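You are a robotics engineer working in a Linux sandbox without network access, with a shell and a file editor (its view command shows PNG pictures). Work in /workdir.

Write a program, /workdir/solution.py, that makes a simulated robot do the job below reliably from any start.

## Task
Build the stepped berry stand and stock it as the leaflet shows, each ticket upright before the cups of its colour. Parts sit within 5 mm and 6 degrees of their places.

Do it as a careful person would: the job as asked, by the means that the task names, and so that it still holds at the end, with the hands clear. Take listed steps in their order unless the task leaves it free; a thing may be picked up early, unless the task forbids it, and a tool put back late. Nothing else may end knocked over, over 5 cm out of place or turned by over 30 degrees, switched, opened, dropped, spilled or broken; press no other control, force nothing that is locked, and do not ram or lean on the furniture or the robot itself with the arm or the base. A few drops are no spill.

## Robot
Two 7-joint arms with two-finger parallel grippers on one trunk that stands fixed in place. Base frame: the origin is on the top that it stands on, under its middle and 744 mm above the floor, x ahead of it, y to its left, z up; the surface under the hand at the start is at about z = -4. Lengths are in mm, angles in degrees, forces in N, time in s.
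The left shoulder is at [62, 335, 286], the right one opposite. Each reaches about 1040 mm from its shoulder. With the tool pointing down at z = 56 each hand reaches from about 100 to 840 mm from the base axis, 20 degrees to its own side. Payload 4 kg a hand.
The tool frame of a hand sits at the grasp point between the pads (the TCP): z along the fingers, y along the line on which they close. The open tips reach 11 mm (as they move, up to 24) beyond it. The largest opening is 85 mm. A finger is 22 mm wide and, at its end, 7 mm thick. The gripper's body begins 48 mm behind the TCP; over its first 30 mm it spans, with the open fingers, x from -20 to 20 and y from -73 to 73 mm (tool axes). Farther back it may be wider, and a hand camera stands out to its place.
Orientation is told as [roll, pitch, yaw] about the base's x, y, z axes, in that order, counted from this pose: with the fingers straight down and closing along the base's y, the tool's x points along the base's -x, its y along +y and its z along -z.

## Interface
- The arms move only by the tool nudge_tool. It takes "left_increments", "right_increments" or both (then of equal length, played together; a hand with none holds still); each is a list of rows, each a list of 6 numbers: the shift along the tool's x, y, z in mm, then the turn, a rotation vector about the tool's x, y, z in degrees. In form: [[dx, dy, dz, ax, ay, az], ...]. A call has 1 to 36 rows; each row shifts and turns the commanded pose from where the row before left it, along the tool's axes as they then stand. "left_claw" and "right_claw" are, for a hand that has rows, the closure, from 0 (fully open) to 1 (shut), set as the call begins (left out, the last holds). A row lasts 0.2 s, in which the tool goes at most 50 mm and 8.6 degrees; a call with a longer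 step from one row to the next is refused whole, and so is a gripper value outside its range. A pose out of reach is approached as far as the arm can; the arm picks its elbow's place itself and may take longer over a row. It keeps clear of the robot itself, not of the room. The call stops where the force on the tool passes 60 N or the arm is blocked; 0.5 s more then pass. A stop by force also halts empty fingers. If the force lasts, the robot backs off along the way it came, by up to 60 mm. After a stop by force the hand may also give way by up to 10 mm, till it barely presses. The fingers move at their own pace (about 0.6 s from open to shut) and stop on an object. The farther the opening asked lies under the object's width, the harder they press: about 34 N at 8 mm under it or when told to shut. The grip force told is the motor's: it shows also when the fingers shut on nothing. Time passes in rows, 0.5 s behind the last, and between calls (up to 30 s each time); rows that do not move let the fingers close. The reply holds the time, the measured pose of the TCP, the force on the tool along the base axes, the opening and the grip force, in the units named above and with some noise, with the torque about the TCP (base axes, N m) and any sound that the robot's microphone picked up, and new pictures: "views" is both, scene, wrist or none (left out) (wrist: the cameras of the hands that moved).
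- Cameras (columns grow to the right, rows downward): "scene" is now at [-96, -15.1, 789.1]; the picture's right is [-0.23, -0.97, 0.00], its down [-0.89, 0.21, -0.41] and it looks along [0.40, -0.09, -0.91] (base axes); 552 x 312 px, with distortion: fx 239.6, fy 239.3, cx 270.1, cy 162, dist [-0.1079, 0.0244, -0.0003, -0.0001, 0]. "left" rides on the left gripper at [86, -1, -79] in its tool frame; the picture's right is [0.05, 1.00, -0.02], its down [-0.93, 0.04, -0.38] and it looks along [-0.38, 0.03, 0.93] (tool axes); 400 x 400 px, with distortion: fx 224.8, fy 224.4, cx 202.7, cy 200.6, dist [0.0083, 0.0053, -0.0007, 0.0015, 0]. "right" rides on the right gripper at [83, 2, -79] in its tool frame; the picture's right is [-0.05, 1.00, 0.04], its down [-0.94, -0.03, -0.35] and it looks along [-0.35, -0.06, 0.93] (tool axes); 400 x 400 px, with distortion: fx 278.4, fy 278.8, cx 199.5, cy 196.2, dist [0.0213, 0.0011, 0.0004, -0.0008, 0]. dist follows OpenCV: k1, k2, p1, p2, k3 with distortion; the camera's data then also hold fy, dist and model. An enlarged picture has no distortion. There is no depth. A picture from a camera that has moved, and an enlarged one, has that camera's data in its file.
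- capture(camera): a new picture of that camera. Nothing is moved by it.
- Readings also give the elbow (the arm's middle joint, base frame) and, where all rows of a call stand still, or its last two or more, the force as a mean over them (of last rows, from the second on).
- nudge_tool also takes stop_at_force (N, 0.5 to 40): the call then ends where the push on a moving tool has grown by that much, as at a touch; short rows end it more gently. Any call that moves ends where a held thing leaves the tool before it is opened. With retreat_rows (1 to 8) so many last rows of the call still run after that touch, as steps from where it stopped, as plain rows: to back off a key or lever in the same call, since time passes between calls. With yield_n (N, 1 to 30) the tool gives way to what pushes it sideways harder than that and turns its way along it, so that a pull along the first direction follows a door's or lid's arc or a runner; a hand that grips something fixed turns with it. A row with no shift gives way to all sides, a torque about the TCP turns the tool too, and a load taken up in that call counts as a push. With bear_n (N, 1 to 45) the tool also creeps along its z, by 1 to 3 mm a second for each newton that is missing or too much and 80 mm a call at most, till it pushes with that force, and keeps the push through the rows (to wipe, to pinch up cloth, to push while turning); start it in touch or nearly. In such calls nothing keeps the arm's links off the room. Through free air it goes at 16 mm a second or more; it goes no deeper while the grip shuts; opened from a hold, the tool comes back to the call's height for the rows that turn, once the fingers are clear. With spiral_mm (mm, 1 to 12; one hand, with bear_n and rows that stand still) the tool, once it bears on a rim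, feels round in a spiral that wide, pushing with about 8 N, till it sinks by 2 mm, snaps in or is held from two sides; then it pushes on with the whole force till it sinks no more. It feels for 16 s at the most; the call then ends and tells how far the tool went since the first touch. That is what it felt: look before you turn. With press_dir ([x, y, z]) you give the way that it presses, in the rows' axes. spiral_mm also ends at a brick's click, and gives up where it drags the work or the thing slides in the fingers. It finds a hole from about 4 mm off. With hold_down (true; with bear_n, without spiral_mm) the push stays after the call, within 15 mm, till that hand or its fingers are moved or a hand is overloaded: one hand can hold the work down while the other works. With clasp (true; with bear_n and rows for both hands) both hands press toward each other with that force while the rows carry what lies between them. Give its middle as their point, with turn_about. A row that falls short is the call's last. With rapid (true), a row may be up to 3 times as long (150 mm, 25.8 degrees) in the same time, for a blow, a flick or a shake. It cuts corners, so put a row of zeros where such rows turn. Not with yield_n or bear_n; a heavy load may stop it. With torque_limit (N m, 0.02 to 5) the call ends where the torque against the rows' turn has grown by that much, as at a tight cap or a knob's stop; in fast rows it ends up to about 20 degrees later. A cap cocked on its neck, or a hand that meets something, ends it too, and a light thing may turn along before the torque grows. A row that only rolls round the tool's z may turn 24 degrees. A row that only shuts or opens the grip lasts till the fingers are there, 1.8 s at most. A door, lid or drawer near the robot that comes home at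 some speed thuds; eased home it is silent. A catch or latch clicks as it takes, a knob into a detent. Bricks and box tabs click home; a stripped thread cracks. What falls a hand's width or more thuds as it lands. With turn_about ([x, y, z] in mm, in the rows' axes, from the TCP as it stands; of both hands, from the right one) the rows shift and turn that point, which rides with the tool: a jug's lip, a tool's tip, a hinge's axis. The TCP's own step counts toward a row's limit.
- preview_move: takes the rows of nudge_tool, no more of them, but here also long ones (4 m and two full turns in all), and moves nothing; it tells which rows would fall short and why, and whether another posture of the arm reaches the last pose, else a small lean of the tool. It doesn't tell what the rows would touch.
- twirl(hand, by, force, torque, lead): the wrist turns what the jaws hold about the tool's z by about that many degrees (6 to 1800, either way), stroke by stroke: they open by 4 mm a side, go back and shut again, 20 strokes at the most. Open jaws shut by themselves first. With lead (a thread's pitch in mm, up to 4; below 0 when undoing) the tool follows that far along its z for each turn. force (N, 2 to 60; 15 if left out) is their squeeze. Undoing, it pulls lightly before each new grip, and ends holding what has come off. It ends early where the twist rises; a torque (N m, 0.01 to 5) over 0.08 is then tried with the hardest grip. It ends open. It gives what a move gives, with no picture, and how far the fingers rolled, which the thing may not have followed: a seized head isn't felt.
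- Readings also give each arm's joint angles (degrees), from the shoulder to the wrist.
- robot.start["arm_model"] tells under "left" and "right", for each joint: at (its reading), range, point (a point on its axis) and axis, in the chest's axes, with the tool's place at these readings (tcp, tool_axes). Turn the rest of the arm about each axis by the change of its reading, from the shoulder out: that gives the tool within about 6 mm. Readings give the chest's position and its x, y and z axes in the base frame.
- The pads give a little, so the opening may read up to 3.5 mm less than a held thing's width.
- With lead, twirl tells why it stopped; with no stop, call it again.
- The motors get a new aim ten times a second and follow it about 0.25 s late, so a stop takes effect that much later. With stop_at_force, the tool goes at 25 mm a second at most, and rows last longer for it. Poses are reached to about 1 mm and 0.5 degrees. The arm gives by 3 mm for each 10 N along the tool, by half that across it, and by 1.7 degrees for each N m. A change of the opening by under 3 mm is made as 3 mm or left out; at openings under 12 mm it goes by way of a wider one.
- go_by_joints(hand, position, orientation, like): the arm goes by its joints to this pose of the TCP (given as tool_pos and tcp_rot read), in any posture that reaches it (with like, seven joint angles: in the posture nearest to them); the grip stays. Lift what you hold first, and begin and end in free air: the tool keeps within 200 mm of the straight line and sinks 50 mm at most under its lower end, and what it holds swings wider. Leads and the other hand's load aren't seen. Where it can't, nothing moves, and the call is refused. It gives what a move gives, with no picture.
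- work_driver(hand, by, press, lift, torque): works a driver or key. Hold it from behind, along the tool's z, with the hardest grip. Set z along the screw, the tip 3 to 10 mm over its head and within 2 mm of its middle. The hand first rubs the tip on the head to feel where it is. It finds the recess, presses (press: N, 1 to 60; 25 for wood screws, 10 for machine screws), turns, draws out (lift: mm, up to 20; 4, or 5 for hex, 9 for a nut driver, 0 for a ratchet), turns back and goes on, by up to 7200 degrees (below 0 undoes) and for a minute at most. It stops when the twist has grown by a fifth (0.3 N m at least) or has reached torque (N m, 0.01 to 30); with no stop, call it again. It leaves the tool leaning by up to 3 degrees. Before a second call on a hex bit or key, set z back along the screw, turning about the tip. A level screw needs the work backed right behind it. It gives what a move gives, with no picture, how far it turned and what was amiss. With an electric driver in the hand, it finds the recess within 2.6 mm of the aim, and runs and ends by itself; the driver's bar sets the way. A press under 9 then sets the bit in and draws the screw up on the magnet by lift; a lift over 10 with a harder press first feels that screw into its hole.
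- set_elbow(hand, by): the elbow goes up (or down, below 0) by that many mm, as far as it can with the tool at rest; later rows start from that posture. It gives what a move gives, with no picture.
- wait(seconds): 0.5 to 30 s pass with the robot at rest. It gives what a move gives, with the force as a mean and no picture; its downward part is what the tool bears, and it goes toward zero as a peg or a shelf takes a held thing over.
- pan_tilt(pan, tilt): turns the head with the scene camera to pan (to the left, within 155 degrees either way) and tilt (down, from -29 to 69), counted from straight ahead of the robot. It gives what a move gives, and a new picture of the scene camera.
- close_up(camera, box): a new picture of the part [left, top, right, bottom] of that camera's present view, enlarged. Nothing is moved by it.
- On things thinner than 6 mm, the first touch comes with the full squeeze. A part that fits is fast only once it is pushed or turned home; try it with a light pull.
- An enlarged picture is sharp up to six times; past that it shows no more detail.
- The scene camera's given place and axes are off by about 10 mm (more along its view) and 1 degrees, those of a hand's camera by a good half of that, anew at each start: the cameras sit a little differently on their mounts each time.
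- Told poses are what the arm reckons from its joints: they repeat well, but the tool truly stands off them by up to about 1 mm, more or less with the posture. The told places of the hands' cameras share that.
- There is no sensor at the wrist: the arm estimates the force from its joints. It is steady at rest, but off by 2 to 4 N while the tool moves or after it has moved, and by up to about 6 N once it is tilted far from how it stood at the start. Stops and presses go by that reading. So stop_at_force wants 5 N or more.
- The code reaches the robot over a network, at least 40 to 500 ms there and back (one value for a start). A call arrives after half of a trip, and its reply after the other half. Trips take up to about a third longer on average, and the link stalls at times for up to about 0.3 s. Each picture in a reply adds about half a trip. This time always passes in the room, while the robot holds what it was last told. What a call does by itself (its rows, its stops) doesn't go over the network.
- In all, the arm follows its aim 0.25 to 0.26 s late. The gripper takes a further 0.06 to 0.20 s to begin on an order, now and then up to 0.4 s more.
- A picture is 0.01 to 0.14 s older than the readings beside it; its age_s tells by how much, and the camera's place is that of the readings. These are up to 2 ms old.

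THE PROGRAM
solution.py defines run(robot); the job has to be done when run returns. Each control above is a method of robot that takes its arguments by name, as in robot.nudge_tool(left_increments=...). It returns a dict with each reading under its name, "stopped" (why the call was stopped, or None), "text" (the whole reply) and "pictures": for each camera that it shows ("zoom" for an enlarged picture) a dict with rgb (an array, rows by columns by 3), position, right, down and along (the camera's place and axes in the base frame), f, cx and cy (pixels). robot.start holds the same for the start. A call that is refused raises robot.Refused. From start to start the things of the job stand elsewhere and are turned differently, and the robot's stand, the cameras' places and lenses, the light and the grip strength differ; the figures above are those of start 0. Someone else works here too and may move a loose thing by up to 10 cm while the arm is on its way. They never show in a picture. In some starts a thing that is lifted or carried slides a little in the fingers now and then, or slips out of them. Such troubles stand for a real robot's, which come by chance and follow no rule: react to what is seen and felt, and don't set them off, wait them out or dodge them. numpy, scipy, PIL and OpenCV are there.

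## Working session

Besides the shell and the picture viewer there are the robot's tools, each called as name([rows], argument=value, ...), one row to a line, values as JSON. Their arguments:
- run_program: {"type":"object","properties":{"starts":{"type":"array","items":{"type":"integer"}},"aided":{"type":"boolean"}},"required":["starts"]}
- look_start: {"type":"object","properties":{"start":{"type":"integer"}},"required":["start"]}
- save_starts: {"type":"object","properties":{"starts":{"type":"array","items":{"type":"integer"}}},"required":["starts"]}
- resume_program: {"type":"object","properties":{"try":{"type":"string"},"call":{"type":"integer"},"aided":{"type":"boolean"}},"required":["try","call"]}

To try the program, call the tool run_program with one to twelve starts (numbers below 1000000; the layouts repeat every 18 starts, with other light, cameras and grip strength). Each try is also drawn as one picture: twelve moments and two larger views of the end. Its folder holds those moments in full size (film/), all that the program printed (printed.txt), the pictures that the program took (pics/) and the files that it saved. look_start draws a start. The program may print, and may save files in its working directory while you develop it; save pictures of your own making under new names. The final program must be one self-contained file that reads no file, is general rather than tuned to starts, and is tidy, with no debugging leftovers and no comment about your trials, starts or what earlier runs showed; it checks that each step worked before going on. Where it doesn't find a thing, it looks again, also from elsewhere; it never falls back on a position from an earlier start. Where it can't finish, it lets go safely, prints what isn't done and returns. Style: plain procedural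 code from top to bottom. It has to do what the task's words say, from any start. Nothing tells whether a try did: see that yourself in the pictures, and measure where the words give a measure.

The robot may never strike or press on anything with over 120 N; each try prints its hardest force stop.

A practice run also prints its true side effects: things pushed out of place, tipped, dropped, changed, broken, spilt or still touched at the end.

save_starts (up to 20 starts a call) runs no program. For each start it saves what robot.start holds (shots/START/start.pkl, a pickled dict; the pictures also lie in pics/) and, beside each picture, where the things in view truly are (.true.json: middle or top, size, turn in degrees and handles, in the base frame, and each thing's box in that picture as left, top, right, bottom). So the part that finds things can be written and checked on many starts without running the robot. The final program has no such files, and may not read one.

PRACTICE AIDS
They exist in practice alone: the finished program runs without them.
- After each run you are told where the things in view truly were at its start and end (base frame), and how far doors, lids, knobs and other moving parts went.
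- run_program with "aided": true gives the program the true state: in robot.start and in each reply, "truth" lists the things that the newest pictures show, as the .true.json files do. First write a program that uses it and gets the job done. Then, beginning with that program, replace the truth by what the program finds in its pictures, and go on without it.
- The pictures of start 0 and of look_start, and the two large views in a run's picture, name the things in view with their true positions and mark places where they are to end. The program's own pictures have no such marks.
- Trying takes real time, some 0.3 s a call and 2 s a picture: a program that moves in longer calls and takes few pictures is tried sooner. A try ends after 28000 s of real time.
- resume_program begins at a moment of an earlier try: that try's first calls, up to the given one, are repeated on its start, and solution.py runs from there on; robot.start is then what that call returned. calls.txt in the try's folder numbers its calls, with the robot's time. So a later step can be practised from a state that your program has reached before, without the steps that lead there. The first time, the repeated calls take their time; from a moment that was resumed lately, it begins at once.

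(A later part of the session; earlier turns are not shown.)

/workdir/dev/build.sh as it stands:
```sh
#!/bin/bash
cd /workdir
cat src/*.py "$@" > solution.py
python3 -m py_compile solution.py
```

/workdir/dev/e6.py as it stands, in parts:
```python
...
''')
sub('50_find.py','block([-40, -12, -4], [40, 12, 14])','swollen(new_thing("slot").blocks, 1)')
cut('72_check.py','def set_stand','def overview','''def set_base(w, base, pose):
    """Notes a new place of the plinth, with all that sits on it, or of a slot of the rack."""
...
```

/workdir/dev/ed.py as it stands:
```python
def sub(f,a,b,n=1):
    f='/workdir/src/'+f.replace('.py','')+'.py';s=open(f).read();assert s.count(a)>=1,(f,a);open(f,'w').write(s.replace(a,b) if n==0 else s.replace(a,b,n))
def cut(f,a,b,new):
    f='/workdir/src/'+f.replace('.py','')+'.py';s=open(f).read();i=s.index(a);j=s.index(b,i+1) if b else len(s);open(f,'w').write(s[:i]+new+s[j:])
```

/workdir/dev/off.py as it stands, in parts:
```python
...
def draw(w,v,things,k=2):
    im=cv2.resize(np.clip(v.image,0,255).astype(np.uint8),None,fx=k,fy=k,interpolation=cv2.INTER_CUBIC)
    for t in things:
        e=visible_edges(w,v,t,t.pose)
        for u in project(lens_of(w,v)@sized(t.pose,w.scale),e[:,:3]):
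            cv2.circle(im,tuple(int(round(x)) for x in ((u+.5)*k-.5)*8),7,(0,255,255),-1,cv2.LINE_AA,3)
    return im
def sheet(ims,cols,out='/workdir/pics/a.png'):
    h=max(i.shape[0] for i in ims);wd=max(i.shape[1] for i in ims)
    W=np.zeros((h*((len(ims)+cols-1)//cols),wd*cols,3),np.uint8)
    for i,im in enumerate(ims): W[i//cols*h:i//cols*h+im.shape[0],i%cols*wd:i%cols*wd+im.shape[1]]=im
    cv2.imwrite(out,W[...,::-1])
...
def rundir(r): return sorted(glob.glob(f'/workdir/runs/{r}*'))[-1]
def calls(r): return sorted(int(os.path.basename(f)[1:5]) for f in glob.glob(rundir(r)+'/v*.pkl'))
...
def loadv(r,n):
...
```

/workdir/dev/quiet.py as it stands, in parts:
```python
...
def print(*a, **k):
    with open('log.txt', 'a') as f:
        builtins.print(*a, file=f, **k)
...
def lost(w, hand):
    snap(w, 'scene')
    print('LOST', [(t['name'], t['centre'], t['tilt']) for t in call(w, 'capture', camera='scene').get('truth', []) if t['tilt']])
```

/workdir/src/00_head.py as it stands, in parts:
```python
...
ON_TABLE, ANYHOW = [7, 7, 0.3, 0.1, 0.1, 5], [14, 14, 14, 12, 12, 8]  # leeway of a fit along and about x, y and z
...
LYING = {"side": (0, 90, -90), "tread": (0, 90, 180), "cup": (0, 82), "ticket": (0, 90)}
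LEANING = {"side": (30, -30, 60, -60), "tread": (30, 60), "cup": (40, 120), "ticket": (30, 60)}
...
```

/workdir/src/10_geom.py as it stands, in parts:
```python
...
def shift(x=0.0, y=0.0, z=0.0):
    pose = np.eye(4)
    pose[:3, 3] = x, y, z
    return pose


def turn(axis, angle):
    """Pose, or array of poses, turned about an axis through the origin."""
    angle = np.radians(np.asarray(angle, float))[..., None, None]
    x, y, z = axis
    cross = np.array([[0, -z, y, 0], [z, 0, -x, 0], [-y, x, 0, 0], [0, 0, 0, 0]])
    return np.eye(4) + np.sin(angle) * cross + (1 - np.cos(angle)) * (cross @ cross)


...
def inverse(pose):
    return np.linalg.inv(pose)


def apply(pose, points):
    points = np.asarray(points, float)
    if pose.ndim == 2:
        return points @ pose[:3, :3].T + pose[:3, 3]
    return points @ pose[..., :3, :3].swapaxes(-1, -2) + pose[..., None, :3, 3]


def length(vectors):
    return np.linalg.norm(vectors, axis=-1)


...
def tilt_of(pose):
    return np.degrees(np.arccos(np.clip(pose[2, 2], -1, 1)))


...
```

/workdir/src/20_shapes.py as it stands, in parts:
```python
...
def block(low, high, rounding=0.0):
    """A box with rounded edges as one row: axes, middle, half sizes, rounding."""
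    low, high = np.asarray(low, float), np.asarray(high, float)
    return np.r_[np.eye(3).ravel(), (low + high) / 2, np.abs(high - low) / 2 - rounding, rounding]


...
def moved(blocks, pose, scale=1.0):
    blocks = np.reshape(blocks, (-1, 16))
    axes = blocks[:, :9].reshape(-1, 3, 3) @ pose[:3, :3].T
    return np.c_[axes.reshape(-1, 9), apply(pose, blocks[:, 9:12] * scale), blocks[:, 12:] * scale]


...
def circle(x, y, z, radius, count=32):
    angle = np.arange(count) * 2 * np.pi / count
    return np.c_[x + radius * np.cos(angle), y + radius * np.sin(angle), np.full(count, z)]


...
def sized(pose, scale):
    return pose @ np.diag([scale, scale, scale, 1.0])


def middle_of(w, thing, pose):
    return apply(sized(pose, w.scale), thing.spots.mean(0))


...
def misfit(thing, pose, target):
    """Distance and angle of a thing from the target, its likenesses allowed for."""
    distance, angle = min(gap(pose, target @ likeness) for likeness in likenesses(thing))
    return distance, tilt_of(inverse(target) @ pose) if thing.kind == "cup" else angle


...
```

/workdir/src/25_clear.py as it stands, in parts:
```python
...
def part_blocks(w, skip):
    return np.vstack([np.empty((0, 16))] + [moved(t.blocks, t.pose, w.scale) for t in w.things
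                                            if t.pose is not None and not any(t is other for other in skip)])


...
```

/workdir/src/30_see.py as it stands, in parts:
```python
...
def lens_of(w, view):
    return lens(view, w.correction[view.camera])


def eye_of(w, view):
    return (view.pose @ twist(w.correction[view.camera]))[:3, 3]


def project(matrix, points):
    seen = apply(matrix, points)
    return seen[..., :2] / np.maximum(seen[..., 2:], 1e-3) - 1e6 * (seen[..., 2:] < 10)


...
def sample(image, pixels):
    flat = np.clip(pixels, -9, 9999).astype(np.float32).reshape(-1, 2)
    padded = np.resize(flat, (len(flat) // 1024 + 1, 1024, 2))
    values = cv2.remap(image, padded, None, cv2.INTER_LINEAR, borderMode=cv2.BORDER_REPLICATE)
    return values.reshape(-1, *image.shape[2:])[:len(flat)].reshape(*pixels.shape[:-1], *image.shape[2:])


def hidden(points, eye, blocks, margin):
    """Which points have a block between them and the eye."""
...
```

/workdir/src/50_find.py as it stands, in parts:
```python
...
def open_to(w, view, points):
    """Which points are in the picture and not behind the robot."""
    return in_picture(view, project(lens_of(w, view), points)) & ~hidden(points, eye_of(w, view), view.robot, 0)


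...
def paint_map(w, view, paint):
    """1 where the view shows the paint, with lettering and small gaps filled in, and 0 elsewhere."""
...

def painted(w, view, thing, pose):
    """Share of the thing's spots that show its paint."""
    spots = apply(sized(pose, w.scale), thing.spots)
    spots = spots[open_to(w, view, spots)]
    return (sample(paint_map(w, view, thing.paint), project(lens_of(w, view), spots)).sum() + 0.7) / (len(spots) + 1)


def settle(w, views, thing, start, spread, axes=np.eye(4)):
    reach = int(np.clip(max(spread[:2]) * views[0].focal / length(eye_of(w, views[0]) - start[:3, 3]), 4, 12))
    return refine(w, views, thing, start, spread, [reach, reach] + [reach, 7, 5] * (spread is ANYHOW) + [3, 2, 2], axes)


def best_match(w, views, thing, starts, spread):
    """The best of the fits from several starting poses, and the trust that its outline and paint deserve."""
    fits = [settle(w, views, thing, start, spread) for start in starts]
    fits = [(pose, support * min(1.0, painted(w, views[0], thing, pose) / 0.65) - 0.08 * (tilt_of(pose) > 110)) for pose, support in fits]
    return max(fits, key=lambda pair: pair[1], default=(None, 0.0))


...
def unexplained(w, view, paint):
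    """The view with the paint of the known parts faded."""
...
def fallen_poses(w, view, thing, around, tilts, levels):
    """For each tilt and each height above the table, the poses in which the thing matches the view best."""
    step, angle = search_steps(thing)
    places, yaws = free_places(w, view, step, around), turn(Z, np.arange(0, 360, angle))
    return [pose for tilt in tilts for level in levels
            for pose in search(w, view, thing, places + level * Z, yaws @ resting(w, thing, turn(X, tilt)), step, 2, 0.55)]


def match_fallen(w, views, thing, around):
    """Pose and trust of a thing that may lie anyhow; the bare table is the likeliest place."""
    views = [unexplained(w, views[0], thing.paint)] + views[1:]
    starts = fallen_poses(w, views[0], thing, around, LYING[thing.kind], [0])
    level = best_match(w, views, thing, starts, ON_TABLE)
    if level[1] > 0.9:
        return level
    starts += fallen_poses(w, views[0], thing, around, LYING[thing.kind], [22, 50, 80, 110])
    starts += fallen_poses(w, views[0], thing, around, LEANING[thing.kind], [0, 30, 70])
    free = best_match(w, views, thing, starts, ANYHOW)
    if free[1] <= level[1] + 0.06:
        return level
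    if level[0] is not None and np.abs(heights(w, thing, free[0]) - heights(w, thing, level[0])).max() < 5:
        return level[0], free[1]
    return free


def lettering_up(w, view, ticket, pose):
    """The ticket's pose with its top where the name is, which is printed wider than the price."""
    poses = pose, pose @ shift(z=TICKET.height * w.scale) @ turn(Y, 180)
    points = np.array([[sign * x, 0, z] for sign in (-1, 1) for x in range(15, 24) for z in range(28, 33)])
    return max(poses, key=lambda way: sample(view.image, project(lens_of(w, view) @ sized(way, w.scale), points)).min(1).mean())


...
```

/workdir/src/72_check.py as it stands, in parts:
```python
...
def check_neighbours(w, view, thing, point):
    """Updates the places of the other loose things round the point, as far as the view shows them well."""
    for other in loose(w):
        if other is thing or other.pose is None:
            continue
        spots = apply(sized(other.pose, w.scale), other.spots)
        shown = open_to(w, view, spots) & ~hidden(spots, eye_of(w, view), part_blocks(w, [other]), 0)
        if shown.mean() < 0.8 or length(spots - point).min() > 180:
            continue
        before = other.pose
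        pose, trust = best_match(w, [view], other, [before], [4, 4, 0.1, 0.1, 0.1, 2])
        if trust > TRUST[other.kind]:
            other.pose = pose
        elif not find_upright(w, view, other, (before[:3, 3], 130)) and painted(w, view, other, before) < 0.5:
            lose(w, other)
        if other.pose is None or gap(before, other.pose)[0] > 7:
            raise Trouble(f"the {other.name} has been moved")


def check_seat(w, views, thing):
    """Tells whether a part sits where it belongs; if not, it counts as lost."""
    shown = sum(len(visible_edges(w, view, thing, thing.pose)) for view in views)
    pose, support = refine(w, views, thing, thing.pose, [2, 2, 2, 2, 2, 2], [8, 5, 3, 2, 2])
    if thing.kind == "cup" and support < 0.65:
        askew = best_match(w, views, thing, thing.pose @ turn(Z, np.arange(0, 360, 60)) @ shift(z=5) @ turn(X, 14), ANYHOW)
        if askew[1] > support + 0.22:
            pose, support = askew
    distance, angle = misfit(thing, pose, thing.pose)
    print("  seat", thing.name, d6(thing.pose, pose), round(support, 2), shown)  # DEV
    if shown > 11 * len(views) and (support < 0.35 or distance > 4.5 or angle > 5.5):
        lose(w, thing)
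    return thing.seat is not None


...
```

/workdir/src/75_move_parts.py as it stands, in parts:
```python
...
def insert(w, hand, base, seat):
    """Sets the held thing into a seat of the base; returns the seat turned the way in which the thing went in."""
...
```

View /workdir/pics/a.png

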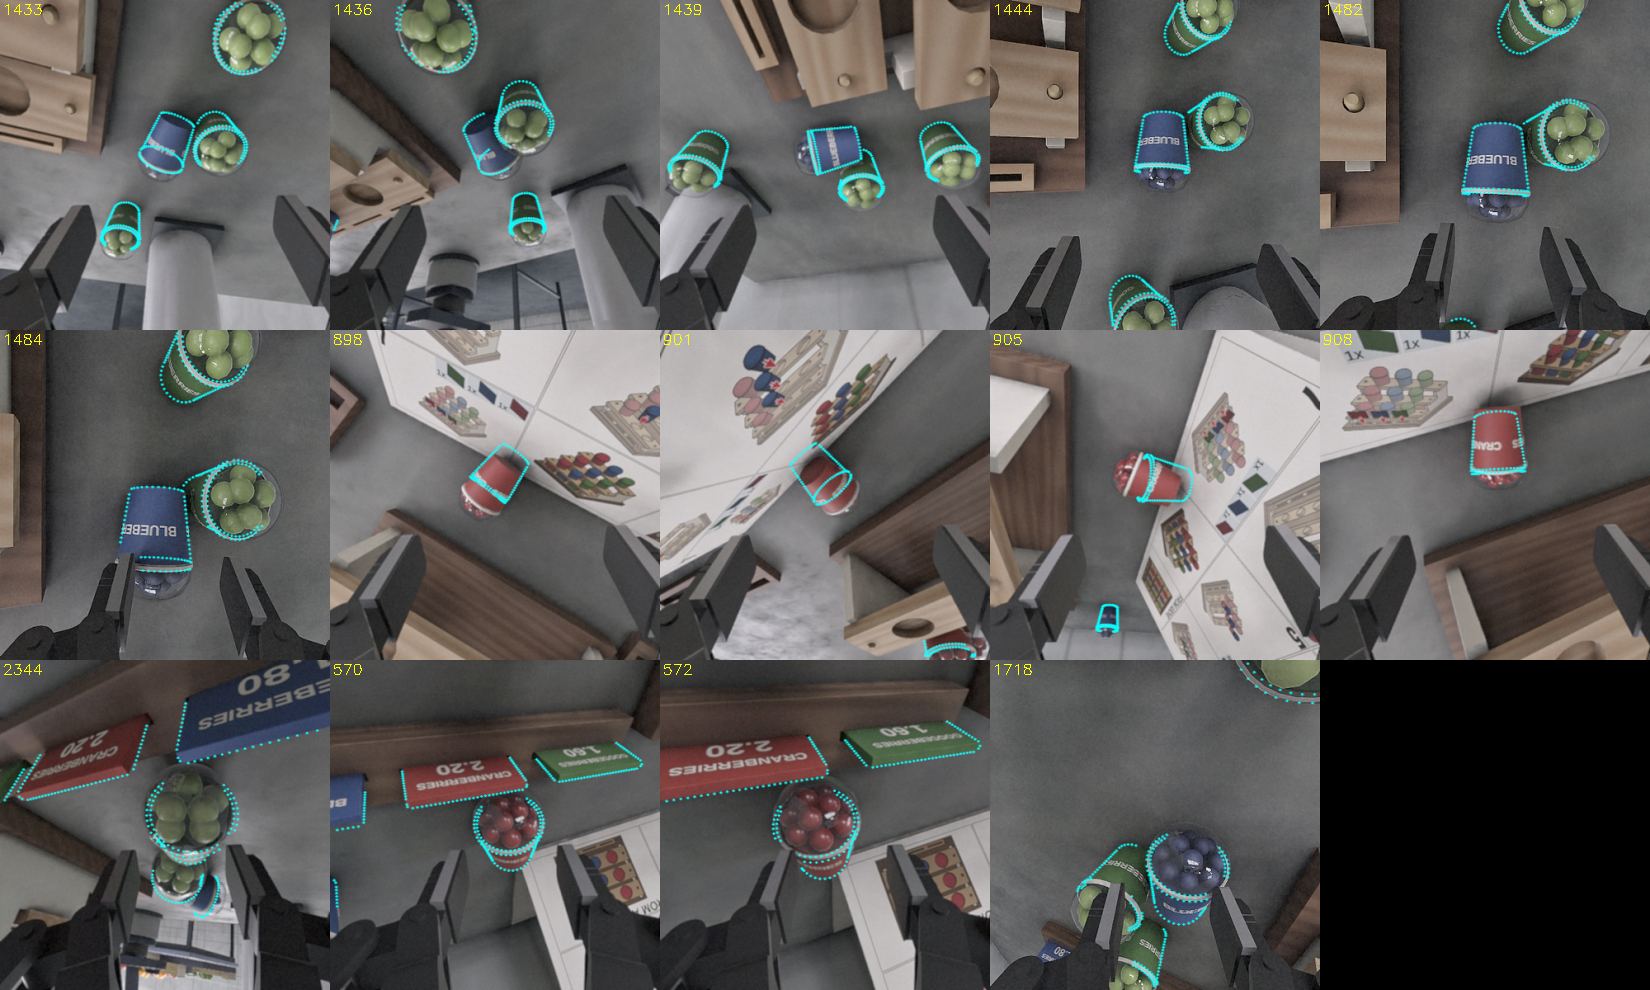

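```bash
cd /workdir && sed -n '/^def cup_shape/,/^def slot_shape/p; /^def new_thing/,/^def read_arm/p' src/20_shapes.py | head -110; sed -n '/^def ring_edges/,/^def [a-q]/p' src/20_shapes.py | head -24
```

```text
def cup_shape(tint):
    c = CUP
    collar = circle(0, 0, c.neck, c.rim_radius, 48)
    edges = [solid_edges(circle(0, 0, 0, c.foot_radius), circle(0, 0, c.neck, c.neck_radius), tint, 3, "low wall"),
             solid_edges(collar, circle(0, 0, c.rim, c.rim_radius, 48), BRIGHT, 8, "low high"),
             ring_edges(circle(0, 0, c.rim, c.mouth_radius, 48), -BRIGHT, 8)]
    spots = np.vstack([circle(0, 0, z, radius, 8) for z, radius in ((2, 15), (25, 18), (49, 18), (58, 9))])
    return np.vstack(edges), np.array([block([-14, -14, c.rim], [14, 14, 0.93 * c.height])]), spots


def leaflet_shape():
    size = LEAFLET.width, LEAFLET.height
    blocks = [block([-size[0] / 2, 0, -6], [size[0] / 2, size[1], 0])]
    return ring_edges(oblong(0, size[1] / 2, 0, *size), BRIGHT, 12), np.array(blocks), oblong(0, size[1] / 2, 0, *np.subtract(size, 50))


def new_thing(kind, pose=None, colour=None):
def new_thing(kind, pose=None, colour=None):
    """A thing has edges to fit, spots that show its paint, a core that hides its own edges and blocks to keep clear of."""
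    """A thing has edges to fit, spots that show its paint, a core that hides its own edges and blocks to keep clear of."""
    shape, paint = {"plinth": (plinth_shape, "wood"), "side": (side_shape, "white"), "tread": (tread_shape, "wood"),
    shape, paint = {"plinth": (plinth_shape, "wood"), "side": (side_shape, "white"), "tread": (tread_shape, "wood"),
                    "ticket": (ticket_shape, colour), "cup": (cup_shape, colour), "slot": (slot_shape, "wood"),
                    "ticket": (ticket_shape, colour), "cup": (cup_shape, colour), "slot": (slot_shape, "wood"),
                    "leaflet": (leaflet_shape, "white")}[kind]
                    "leaflet": (leaflet_shape, "white")}[kind]
    edges, core, spots = shape(COLOURS[colour]) if colour else shape()
    edges, core, spots = shape(COLOURS[colour]) if colour else shape()
    blocks = np.array([rod(24 * Z, CUP.rim * Z, CUP.rim_radius), block([-18, -18, -1], [18, 18, 30], 9)]) if kind == "cup" else core
    blocks = np.array([rod(24 * Z, CUP.rim * Z, CUP.rim_radius), block([-18, -18, -1], [18, 18, 30], 9)]) if kind == "cup" else core
    return SimpleNamespace(kind=kind, colour=colour, name=f"{colour or ''} {kind}".strip(), pose=pose, edges=edges,
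    return SimpleNamespace(kind=kind, colour=colour, name=f"{colour or ''} {kind}".strip(), pose=pose, edges=edges,
                           spots=spots, paint=paint, core=core, blocks=blocks, seat=None, rack=None, last_seen=None,
                           spots=spots, paint=paint, core=core, blocks=blocks, seat=None, rack=None, last_seen=None,
                           anchor=pose, misses=dict.fromkeys(HANDS, 0), snags=[], sunk=RACK.depth * (kind in ("side", "ticket")))
                           anchor=pose, misses=dict.fromkeys(HANDS, 0), snags=[], sunk=RACK.depth * (kind in ("side", "ticket")))




def sized(pose, scale):
def sized(pose, scale):
    return pose @ np.diag([scale, scale, scale, 1.0])
    return pose @ np.diag([scale, scale, scale, 1.0])




def middle_of(w, thing, pose):
def middle_of(w, thing, pose):
    return apply(sized(pose, w.scale), thing.spots.mean(0))
    return apply(sized(pose, w.scale), thing.spots.mean(0))




def heights(w, thing, pose):
def heights(w, thing, pose):
    """The levels of the thing's lowest and highest point."""
    """The levels of the thing's lowest and highest point."""
    return np.percentile(apply(sized(pose, w.scale), thing.edges[:, :3])[:, 2], [0, 100])
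    return np.percentile(apply(sized(pose, w.scale), thing.edges[:, :3])[:, 2], [0, 100])




def resting(w, thing, turned):
def resting(w, thing, turned):
    """Pose in which the thing, so turned, rests on the level zero with its middle over the origin."""
    """Pose in which the thing, so turned, rests on the level zero with its middle over the origin."""
    return shift(*-middle_of(w, thing, turned)[:2], -heights(w, thing, turned)[0]) @ turned
    return shift(*-middle_of(w, thing, turned)[:2], -heights(w, thing, turned)[0]) @ turned




def lies_flat(thing, pose):
def lies_flat(thing, pose):
    return thing.kind in THIN and abs(pose[2, 1]) > 0.8
    return thing.kind in THIN and abs(pose[2, 1]) > 0.8




def likenesses(thing):
def likenesses(thing):
    """Turns that leave the thing looking the same."""
    """Turns that leave the thing looking the same."""
    return turn(Z, {"cup": np.arange(0, 360, 10), "tread": [0, 180], "ticket": [0, 180]}.get(thing.kind, [0]))
    return turn(Z, {"cup": np.arange(0, 360, 10), "tread": [0, 180], "ticket": [0, 180]}.get(thing.kind, [0]))




def misfit(thing, pose, target):
def misfit(thing, pose, target):
    """Distance and angle of a thing from the target, its likenesses allowed for."""
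    """Distance and angle of a thing from the target, its likenesses allowed for."""
    distance, angle = min(gap(pose, target @ likeness) for likeness in likenesses(thing))
    distance, angle = min(gap(pose, target @ likeness) for likeness in likenesses(thing))
    return distance, tilt_of(inverse(target) @ pose) if thing.kind == "cup" else angle
    return distance, tilt_of(inverse(target) @ pose) if thing.kind == "cup" else angle




# ---------------------------------------------------------------- shape of the robot
# ---------------------------------------------------------------- shape of the robot


def ring_edges(ring, tint, spacing):
    """Samples of a patch or hole on an upward face."""
    return np.vstack([edge(a, b, Z, -Z, tint, spacing) for a, b in zip(ring, np.roll(ring, -1, 0))])


def plinth_shape():
```

```bash
cd /workdir && python3 - <<'E'
import sys; sys.path.insert(0,'dev')
from ed import *
sub('20_shapes.py','''    return np.vstack(edges), np.array([block([-14, -14, c.rim], [14, 14, 0.93 * c.height])]), spots
''','''    body = [moved([block([-19, -7, 30], [19, 7, c.neck])], spin) for spin in turn(Z, [0, 45, 90, 135])]
    return np.vstack(edges), np.vstack([block([-14, -14, c.rim], [14, 14, 0.93 * c.height]), *body]), spots
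''')
E
dev/build.sh dev/quiet.py; cat > dev/exam.py <<'E'
import sys,re; sys.path.insert(0,'/workdir/dev')
from off import *
def cases(runs,kind):
    """(run, calls of the examine views, name, first guess) for blocks with one EXAMINE followed by a pick or the block's end"""
    out=[]
    for r in runs:
        C=calls(r); B=open(rundir(r)+'/log.txt').read().split('== call ')[1:]
        for b,nb in zip(B,B[1:]):
            ex=re.findall(r'EXAMINE (\w+ \w+|\w+) \(array\(\[(.*?)\]\), (\d+)\) ([\d.]+)',b)
            if len(ex)!=1 or kind not in ex[0][0]: continue
            a,e=int(b.split()[0]),int(nb.split()[0]); lost=[]
            for c in C:
                if a<c<=e:
                    d=pickle.load(open(rundir(r)+'/v%04d.pkl'%c,'rb'))[1]
                    if any(t.pose is None and t.name==ex[0][0] for t in d['things']): lost.append(c)
                    elif lost: break
            out.append((r,lost[-3:],ex[0][0],np.array(ex[0][1].split(','),float),int(ex[0][2]),float(ex[0][3])))
    return out
def load(c):
    V=[loadv(c[0],n)[1] for n in c[1]]; V=[v for v in V if v.camera!='scene']; w=loadv(c[0],c[1][-1])[0]
    return w,V,[t for t in w.things if t.pose is None and t.name==c[2]][0]
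def crop(w,v,t,R=60,px=150):
    m=middle_of(w,t,t.pose); u=project(lens_of(w,v),m); r=R*v.focal/length(eye_of(w,v)-m)
    im=draw(w,v,[t],2); k=px/(4*r)
    im=cv2.warpAffine(im,np.array([[k,0,px/2-2*u[0]*k],[0,k,px/2-2*u[1]*k]]),(px,px),flags=cv2.INTER_AREA)
    return (255*(im/255)**0.7).astype(np.uint8)
if __name__=='__main__':
    CS=pickle.load(open('/tmp/cases_%s.pkl'%sys.argv[1],'rb')); res={}
    for i in eval(sys.argv[2]):
        if i>=len(CS): break
        c=CS[i]; w,V,t=load(c); t0=time.time()
        p,s=match_fallen(w,V,t,(c[3],80))
        print(i,c[0][9:],c[1][-1],c[3].round().astype(int),c[4],c[5],'>',(middle_of(w,t,p)-c[3]).round().astype(int),round(tilt_of(p)),round(s,2),'%ds'%(time.time()-t0),flush=True)
        pickle.dump(p,open('/tmp/ex_%s%d.pkl'%(sys.argv[1],i),'wb'))
E
python3 - <<'E'
import sys; sys.path.insert(0,'/workdir/dev')
from exam import *
R=['061_start%d'%s for s in (110,114,120,125)]
for k in ('cup','ticket'):
    C=cases(R,k); pickle.dump(C,open('/tmp/cases_%s.pkl'%k,'wb')); print(len(C))
E
(python3 dev/exam.py cup "range(0,99,2)" >/tmp/a.txt & python3 dev/exam.py cup "range(1,99,2)" >/tmp/b.txt; wait); sort -n /tmp/a.txt /tmp/b.txt | sed 's/  */ /g; s/\[ /[/g'
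```

```text
66
14
0 110 291 [517 -126 24] 0 0.93 > [0 0 0] 0 0.95 0sTraceback (most recent call last):
  File "/workdir/dev/exam.py", line 32, in <module>
    p,s=match_fallen(w,V,t,(c[3],80))
        ~~~~~~~~~~~~^^^^^^^^^^^^^^^^^
  File "/workdir/solution.py", line 1124, in match_fallen
    views = [unexplained(w, views[0], thing.paint)] + views[1:]
                            ~~~~~^^^
IndexError: list index out of range
Traceback (most recent call last):
  File "/workdir/dev/exam.py", line 32, in <module>
    p,s=match_fallen(w,V,t,(c[3],80))
        ~~~~~~~~~~~~^^^^^^^^^^^^^^^^^
  File "/workdir/solution.py", line 1124, in match_fallen
    views = [unexplained(w, views[0], thing.paint)] + views[1:]
                            ~~~~~^^^
IndexError: list index out of range
```

```bash
cd /workdir && python3 - <<'E'
s=open('dev/exam.py').read()
a=s.index("lost=[]"); b=s.index("    return out")
s=s[:a]+'''lost=[]; idx=None; P=None
            for c in C:
                if a<c<=e:
                    T=pickle.load(open(rundir(r)+'/v%04d.pkl'%c,'rb'))[1]['things']
                    gone=[i for i,t in enumerate(T) if t.pose is None and t.name==ex[0][0]]
                    if idx is None and gone: idx=gone[0]
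                    if idx is not None and T[idx].pose is not None:
                        if P is None: P=T[idx].pose
                        if np.allclose(P,T[idx].pose): lost.append(c)
            if lost: out.append((r,lost[:3],ex[0][0],np.array(ex[0][1].split(','),float),int(ex[0][2]),float(ex[0][3]),idx))
'''+s[b:]
s=s.replace("    return w,V,[t for t in w.things if t.pose is None and t.name==c[2]][0]","    t=w.things[c[6]]; t.pose=None\n    return w,V,t")
open('dev/exam.py','w').write(s)
E
python3 - <<'E'
import sys; sys.path.insert(0,'/workdir/dev')
from exam import *
R=['061_start%d'%s for s in (110,114,120,125)]
for k in ('cup','ticket'):
    C=cases(R,k); pickle.dump(C,open('/tmp/cases_%s.pkl'%k,'wb')); print(len(C))
E
cat > dev/exrun.sh <<'E'
cd /workdir
(python3 dev/exam.py $1 "range(0,99,2)" >/tmp/a.txt & python3 dev/exam.py $1 "range(1,99,2)" >/tmp/b.txt; wait); sort -n /tmp/a.txt /tmp/b.txt | sed 's/  */ /g; s/\[ /[/g' > /tmp/ex.txt
E
cat > dev/exshow.py <<'E'
import sys; sys.path.insert(0,'/workdir/dev')
from exam import *
k=sys.argv[1]; CS=pickle.load(open('/tmp/cases_%s.pkl'%k,'rb')); ims=[]
for i in map(int,sys.argv[2:]):
    w,V,t=load(CS[i]); t.pose=pickle.load(open('/tmp/ex_%s%d.pkl'%(k,i),'rb'))
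    for v in (V*3)[:3]:
        im=crop(w,v,t); cv2.putText(im,str(i),(2,14),0,.5,(255,255,0)); ims.append(im)
sheet(ims,9)
E
bash dev/exrun.sh cup; cat /tmp/ex.txt
```

```text
66
14
0 110 300 [517 -126 24] 0 0.93 > [0 0 0] 0 0.92 0s
1 110 548 [509 -329 13] 82 0.78 > [0 0 0] 82 0.84 1s
2 110 905 [547 -26 13] 82 0.76 > [0 0 0] 82 0.86 1s
3 110 923 [560 -26 24] 0 0.72 > [0 0 0] 0 0.82 1s
4 110 956 [560 -26 24] 0 0.73 > [0 0 0] 0 0.85 1s
5 110 976 [560 -26 24] 0 0.74 > [0 0 0] 0 0.84 1s
6 110 997 [547 -26 13] 82 0.78 > [0 0 0] 82 0.87 1s
7 110 1028 [560 -26 24] 0 0.72 > [0 0 0] 0 0.82 1s
8 110 1048 [560 -32 24] 0 0.76 > [8 4 -12] 82 0.84 1s
9 110 1068 [562 -28 13] 82 0.72 > [1 -2 0] 82 0.82 1s
10 110 1252 [278 -243 13] 82 0.78 > [0 0 0] 82 0.88 1s
11 110 1336 [350 -312 90] 2 0.85 > [0 0 0] 2 0.87 2s
12 110 1439 [240 -275 13] 82 0.72 > [0 0 0] 82 0.81 1s
13 110 1828 [239 -273 13] 82 0.72 > [0 0 0] 82 0.85 2s
14 110 1851 [234 -274 13] 82 0.74 > [0 0 0] 82 0.84 1s
15 110 1979 [248 -296 12] 82 0.83 > [0 0 0] 82 0.91 1s
16 110 2264 [308 -310 13] 82 0.84 > [1 -1 0] 82 0.88 3s
17 110 2297 [388 -368 13] 82 0.84 > [0 0 0] 82 0.82 2s
18 110 2374 [388 -368 13] 82 0.84 > [0 0 0] 82 0.84 2s
19 110 2428 [388 -368 13] 82 0.82 > [0 0 0] 82 0.83 3s
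20 110 2535 [303 -305 20] 4 0.63 > [0 0 0] 4 0.58 1s
21 110 2555 [355 -418 13] 82 0.84 > [0 0 0] 82 0.83 2s
22 110 2767 [309 -314 13] 82 0.82 > [0 0 0] 82 0.84 2s
23 114 222 [279 -23 110] 31 0.82 > [0 0 0] 31 0.81 4s
24 114 378 [270 -21 54] 12 0.92 > [0 0 0] 12 0.92 2s
25 114 450 [269 -21 105] 1 0.77 > [0 0 0] 1 0.77 2s
26 114 923 [78 3 19] 82 0.73 > [0 0 0] 82 0.76 6s
27 114 1132 [-55 -196 19] 82 0.87 > [0 0 0] 82 0.9 3s
28 114 1226 [420 -90 19] 82 0.89 > [0 0 0] 82 0.93 0s
29 114 1323 [282 44 110] 39 0.76 > [0 0 0] 39 0.77 4s
30 114 1461 [285 69 104] 76 0.73 > [0 0 0] 76 0.78 4s
31 114 1484 [272 60 102] 68 0.76 > [0 0 0] 68 0.8 4s
32 114 1574 [274 49 109] 17 0.78 > [0 0 0] 17 0.79 2s
33 114 1734 [63 -57 19] 82 0.75 > [0 0 0] 82 0.87 5s
34 114 1775 [98 -45 19] 82 0.76 > [0 0 0] 82 0.9 5s
35 114 1874 [338 47 137] 2 0.73 > [0 0 0] 2 0.73 6s
36 114 2039 [365 -307 28] 61 0.83 > [0 0 0] 61 0.83 2s
37 114 2134 [246 -16 63] 40 1.0 > [0 0 0] 40 1.0 9s
38 114 2310 [253 -77 23] 119 0.67 > [13 -18 42] 88 0.44 15s
39 114 2624 [214 120 75] 0 0.75 > [0 0 0] 0 0.76 1s
40 114 3147 [103 48 19] 82 0.73 > [0 0 0] 82 0.83 2s
41 114 3350 [342 44 141] 18 0.68 > [0 0 0] 18 0.7 3s
42 114 3445 [255 -184 19] 82 0.83 > [0 0 0] 82 0.87 2s
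43 114 3542 [288 11 64] 42 0.68 > [4 -14 4] 86 0.76 8s
44 114 3563 [209 -25 75] 2 0.78 > [56 3 23] 68 0.79 7s
45 114 3682 [304 -18 63] 43 0.83 > [0 0 0] 42 0.83 5s
46 114 3799 [245 64 54] 0 0.64 > [-19 7 -19] 42 0.76 2s
47 120 235 [285 75 64] 86 0.65 > [0 0 0] 86 0.67 3s
48 120 1316 [377 286 15] 82 0.84 > [0 0 0] 82 0.89 2s
49 120 1440 [582 -591 15] 82 0.79 > [0 0 0] 82 0.78 1s
50 120 1560 [414 -453 15] 82 0.71 > [0 0 0] 82 0.78 1s
51 120 1678 [324 411 15] 82 0.8 > [0 0 0] 82 0.85 2s
52 120 1780 [270 -12 15] 82 0.92 > [0 0 0] 82 0.92 4s
53 120 1971 [270 -2 68] 120 0.63 > [0 0 0] 120 0.73 1s
54 120 2064 [272 -1 65] 104 0.71 > [0 0 0] 104 0.78 1s
55 120 2206 [510 330 15] 82 0.79 > [0 0 0] 82 0.89 3s
56 120 2290 [510 330 15] 82 0.79 > [0 0 0] 82 0.89 2s
57 120 2460 [349 42 106] 15 0.7 > [0 0 0] 16 0.7 4s
58 120 2765 [348 53 99] 68 0.79 > [0 0 0] 68 0.83 5s
59 120 3224 [427 138 129] 68 0.8 > [0 0 0] 69 0.8 5s
60 120 3241 [427 138 129] 69 0.78 > [0 0 0] 69 0.79 6s
61 120 3715 [103 -21 26] 0 0.73 > [0 0 0] 0 0.74 1s
62 125 406 [371 -211 20] 82 0.72 > [0 0 0] 82 0.85 3s
63 125 781 [331 -159 32] 0 0.88 > [0 0 0] 0 0.88 1s
64 125 970 [334 -150 20] 82 0.76 > [0 0 0] 82 0.92 0s
65 125 1228 [359 -159 20] 82 0.78 > [0 0 0] 82 0.87 1s
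```

```bash
cd /workdir && python3 dev/exshow.py cup 2 3 9 20 23 24 25 29 35 37 39 43 44 47 52 53 57 59
```

```text
(no output)
```

View /workdir/pics/a.png

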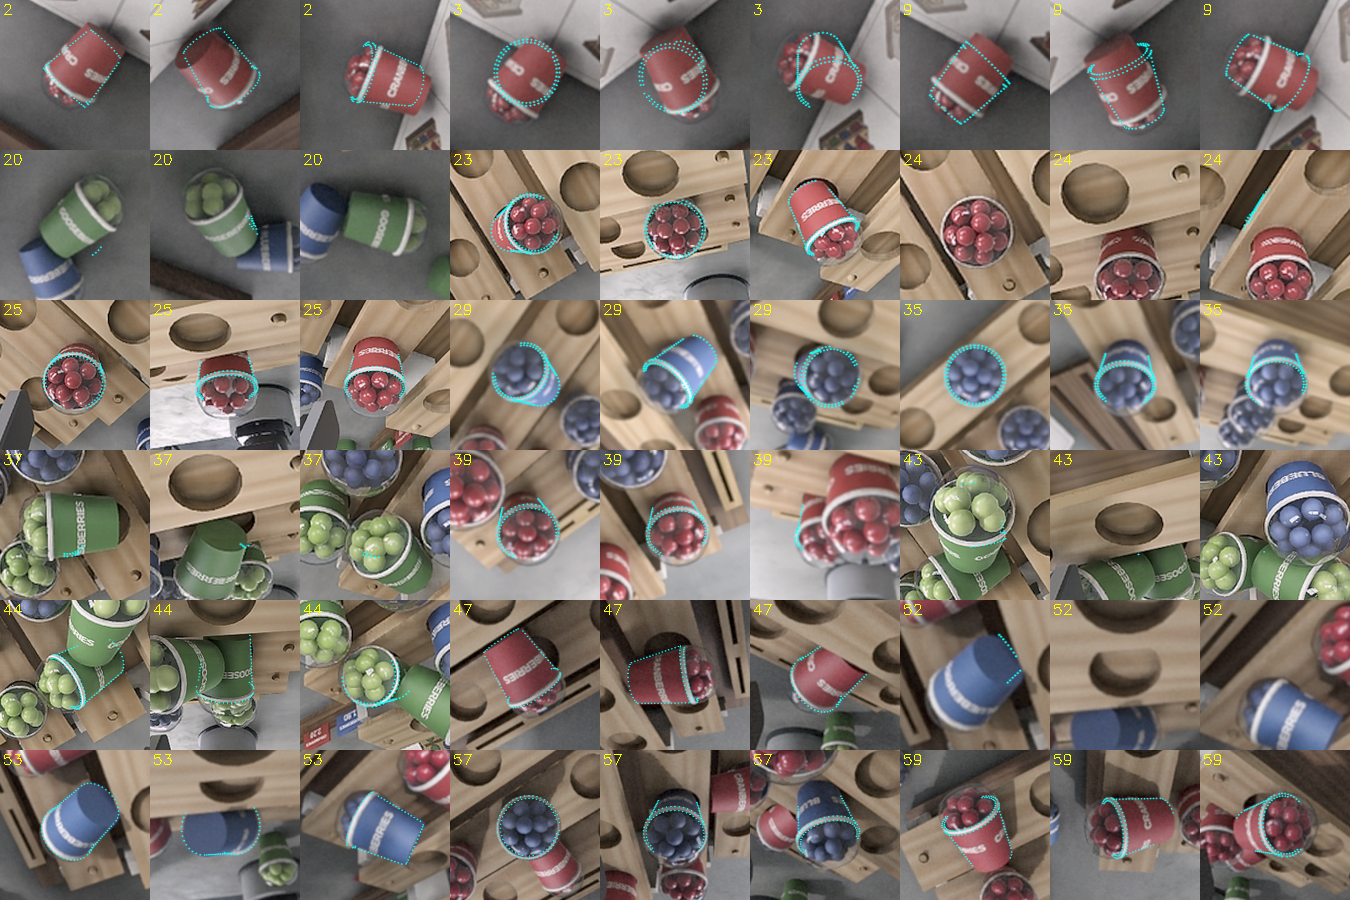

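```bash
cd /workdir && grep -n "painted(" src/*.py | cut -c1-170 && python3 - <<'E'
import sys; sys.path.insert(0,'dev')
from ed import *
cut('50_find.py','def painted(','def settle','''def painted(w, views, thing, pose):
    """Share of the thing's spots that show its paint; those behind or inside other parts cannot."""
    shown = [0.7]
    for view in views:
        spots = apply(sized(pose, w.scale), thing.spots)
        spots = spots[open_to(w, view, spots)]
        shown += list(sample(paint_map(w, view, thing.paint), project(lens_of(w, view), spots))
                      * ~hidden(spots, eye_of(w, view), part_blocks(w, [thing]), -3))
    return np.mean(shown)


''')
sub('50_find.py','painted(w, views[0], thing, pose)','painted(w, views, thing, pose)')
sub('72_check.py','painted(w, view, other, before)','painted(w, [view], other, before)')
cut('50_find.py','def match_fallen(','def lettering_up','''def rocked(w, thing, pose):
    """The pose, and the same tipped a little to each side about the thing's middle."""
    middle = shift(*thing.spots.mean(0) * w.scale)
    return [pose] + [pose @ middle @ turn(axis, 16) @ inverse(middle) for axis in circle(0, 0, 0, 1, 6)]


def match_fallen(w, views, thing, around):
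    """Pose and trust of a thing that may lie anyhow; the bare table is the likeliest place."""
    views = [unexplained(w, view, thing.paint) for view in views]
    starts = fallen_poses(w, views[0], thing, around, LYING[thing.kind], [0])
    level = best_match(w, views, thing, starts, ON_TABLE)
    if level[1] > 0.9:
        return level
    starts += fallen_poses(w, views[0], thing, around, LYING[thing.kind], [22, 50, 80, 110])
    starts += fallen_poses(w, views[0], thing, around, LEANING[thing.kind], [0, 30, 70])
    free = best_match(w, views, thing, starts, ANYHOW)
    if free[1] > 0:
        free = best_match(w, views, thing, rocked(w, thing, free[0]), ANYHOW)
    if free[1] <= level[1] + 0.06:
        return level
    if level[0] is not None and max(misfit(thing, free[0], level[0])) < 6:
        return level[0], free[1]
    return free


''')
sub('72_check.py','thing.pose @ turn(Z, np.arange(0, 360, 60)) @ shift(z=5) @ turn(X, 14), ANYHOW','thing.pose @ turn(Z, np.arange(0, 360, 60)) @ shift(z=5) @ turn(X, 14), ANYHOW')
E
cp /tmp/ex.txt /tmp/ex0.txt; dev/build.sh dev/quiet.py; bash dev/exrun.sh cup; python3 - <<'E'
import re
for a,b in zip(open('/tmp/ex0.txt'),open('/tmp/ex.txt')):
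    x=a.split('>')[1].split(); y=b.split('>')[1].split()
    if abs(float(x[-2])-float(y[-2]))>0.04 or abs(int(x[-3])-int(y[-3]))>4: print(a.strip(),'>>',*y)
E
```

```text
src/50_find.py:116:def painted(w, view, thing, pose):
src/50_find.py:131:    fits = [(pose, support * min(1.0, painted(w, views[0], thing, pose) / 0.65) - 0.08 * (tilt_of(pose) > 110)) for pose, support in fits]
src/72_check.py:99:        elif not find_upright(w, view, other, (before[:3, 3], 130)) and painted(w, view, other, before) < 0.5:
2 110 905 [547 -26 13] 82 0.76 > [0 0 0] 82 0.86 1s >> [6 -1 3] 100 0.88 2s
3 110 923 [560 -26 24] 0 0.72 > [0 0 0] 0 0.82 1s >> [-8 0 -9] 100 0.91 1s
4 110 956 [560 -26 24] 0 0.73 > [0 0 0] 0 0.85 1s >> [-8 0 -8] 101 0.93 2s
5 110 976 [560 -26 24] 0 0.74 > [0 0 0] 0 0.84 1s >> [-8 0 -8] 100 0.92 2s
6 110 997 [547 -26 13] 82 0.78 > [0 0 0] 82 0.87 1s >> [6 -1 3] 99 0.87 2s
7 110 1028 [560 -26 24] 0 0.72 > [0 0 0] 0 0.82 1s >> [-8 0 -9] 100 0.92 2s
8 110 1048 [560 -32 24] 0 0.76 > [8 4 -12] 82 0.84 1s >> [-7 6 -8] 100 0.85 1s
9 110 1068 [562 -28 13] 82 0.72 > [1 -2 0] 82 0.82 1s >> [-9 2 3] 100 0.93 2s
15 110 1979 [248 -296 12] 82 0.83 > [0 0 0] 82 0.91 1s >> [0 0 0] 82 0.8 1s
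16 110 2264 [308 -310 13] 82 0.84 > [1 -1 0] 82 0.88 3s >> [3 -2 1] 90 0.78 3s
20 110 2535 [303 -305 20] 4 0.63 > [0 0 0] 4 0.58 1s >> [3 -2 -1] 19 0.19 1s
24 114 378 [270 -21 54] 12 0.92 > [0 0 0] 12 0.92 2s >> [0 0 51] 0 0.9 3s
26 114 923 [78 3 19] 82 0.73 > [0 0 0] 82 0.76 6s >> [0 0 0] 82 0.81 6s
30 114 1461 [285 69 104] 76 0.73 > [0 0 0] 76 0.78 4s >> [0 0 0] 76 0.71 5s
37 114 2134 [246 -16 63] 40 1.0 > [0 0 0] 40 1.0 9s >> [4 16 40] 83 0.91 12s
38 114 2310 [253 -77 23] 119 0.67 > [13 -18 42] 88 0.44 15s >> [45 17 119] 16 0.49 17s
39 114 2624 [214 120 75] 0 0.75 > [0 0 0] 0 0.76 1s >> [0 0 0] 0 0.59 1s
43 114 3542 [288 11 64] 42 0.68 > [4 -14 4] 86 0.76 8s >> [4 -9 51] 43 0.48 9s
45 114 3682 [304 -18 63] 43 0.83 > [0 0 0] 42 0.83 5s >> [3 6 70] 31 0.69 6s
46 114 3799 [245 64 54] 0 0.64 > [-19 7 -19] 42 0.76 2s >> [31 -16 50] 1 0.48 3s
50 120 1560 [414 -453 15] 82 0.71 > [0 0 0] 82 0.78 1s >> [0 0 0] 82 0.85 2s
52 120 1780 [270 -12 15] 82 0.92 > [0 0 0] 82 0.92 4s >> [0 9 53] 120 0.78 4s
54 120 2064 [272 -1 65] 104 0.71 > [0 0 0] 104 0.78 1s >> [0 0 0] 104 0.85 1s
```

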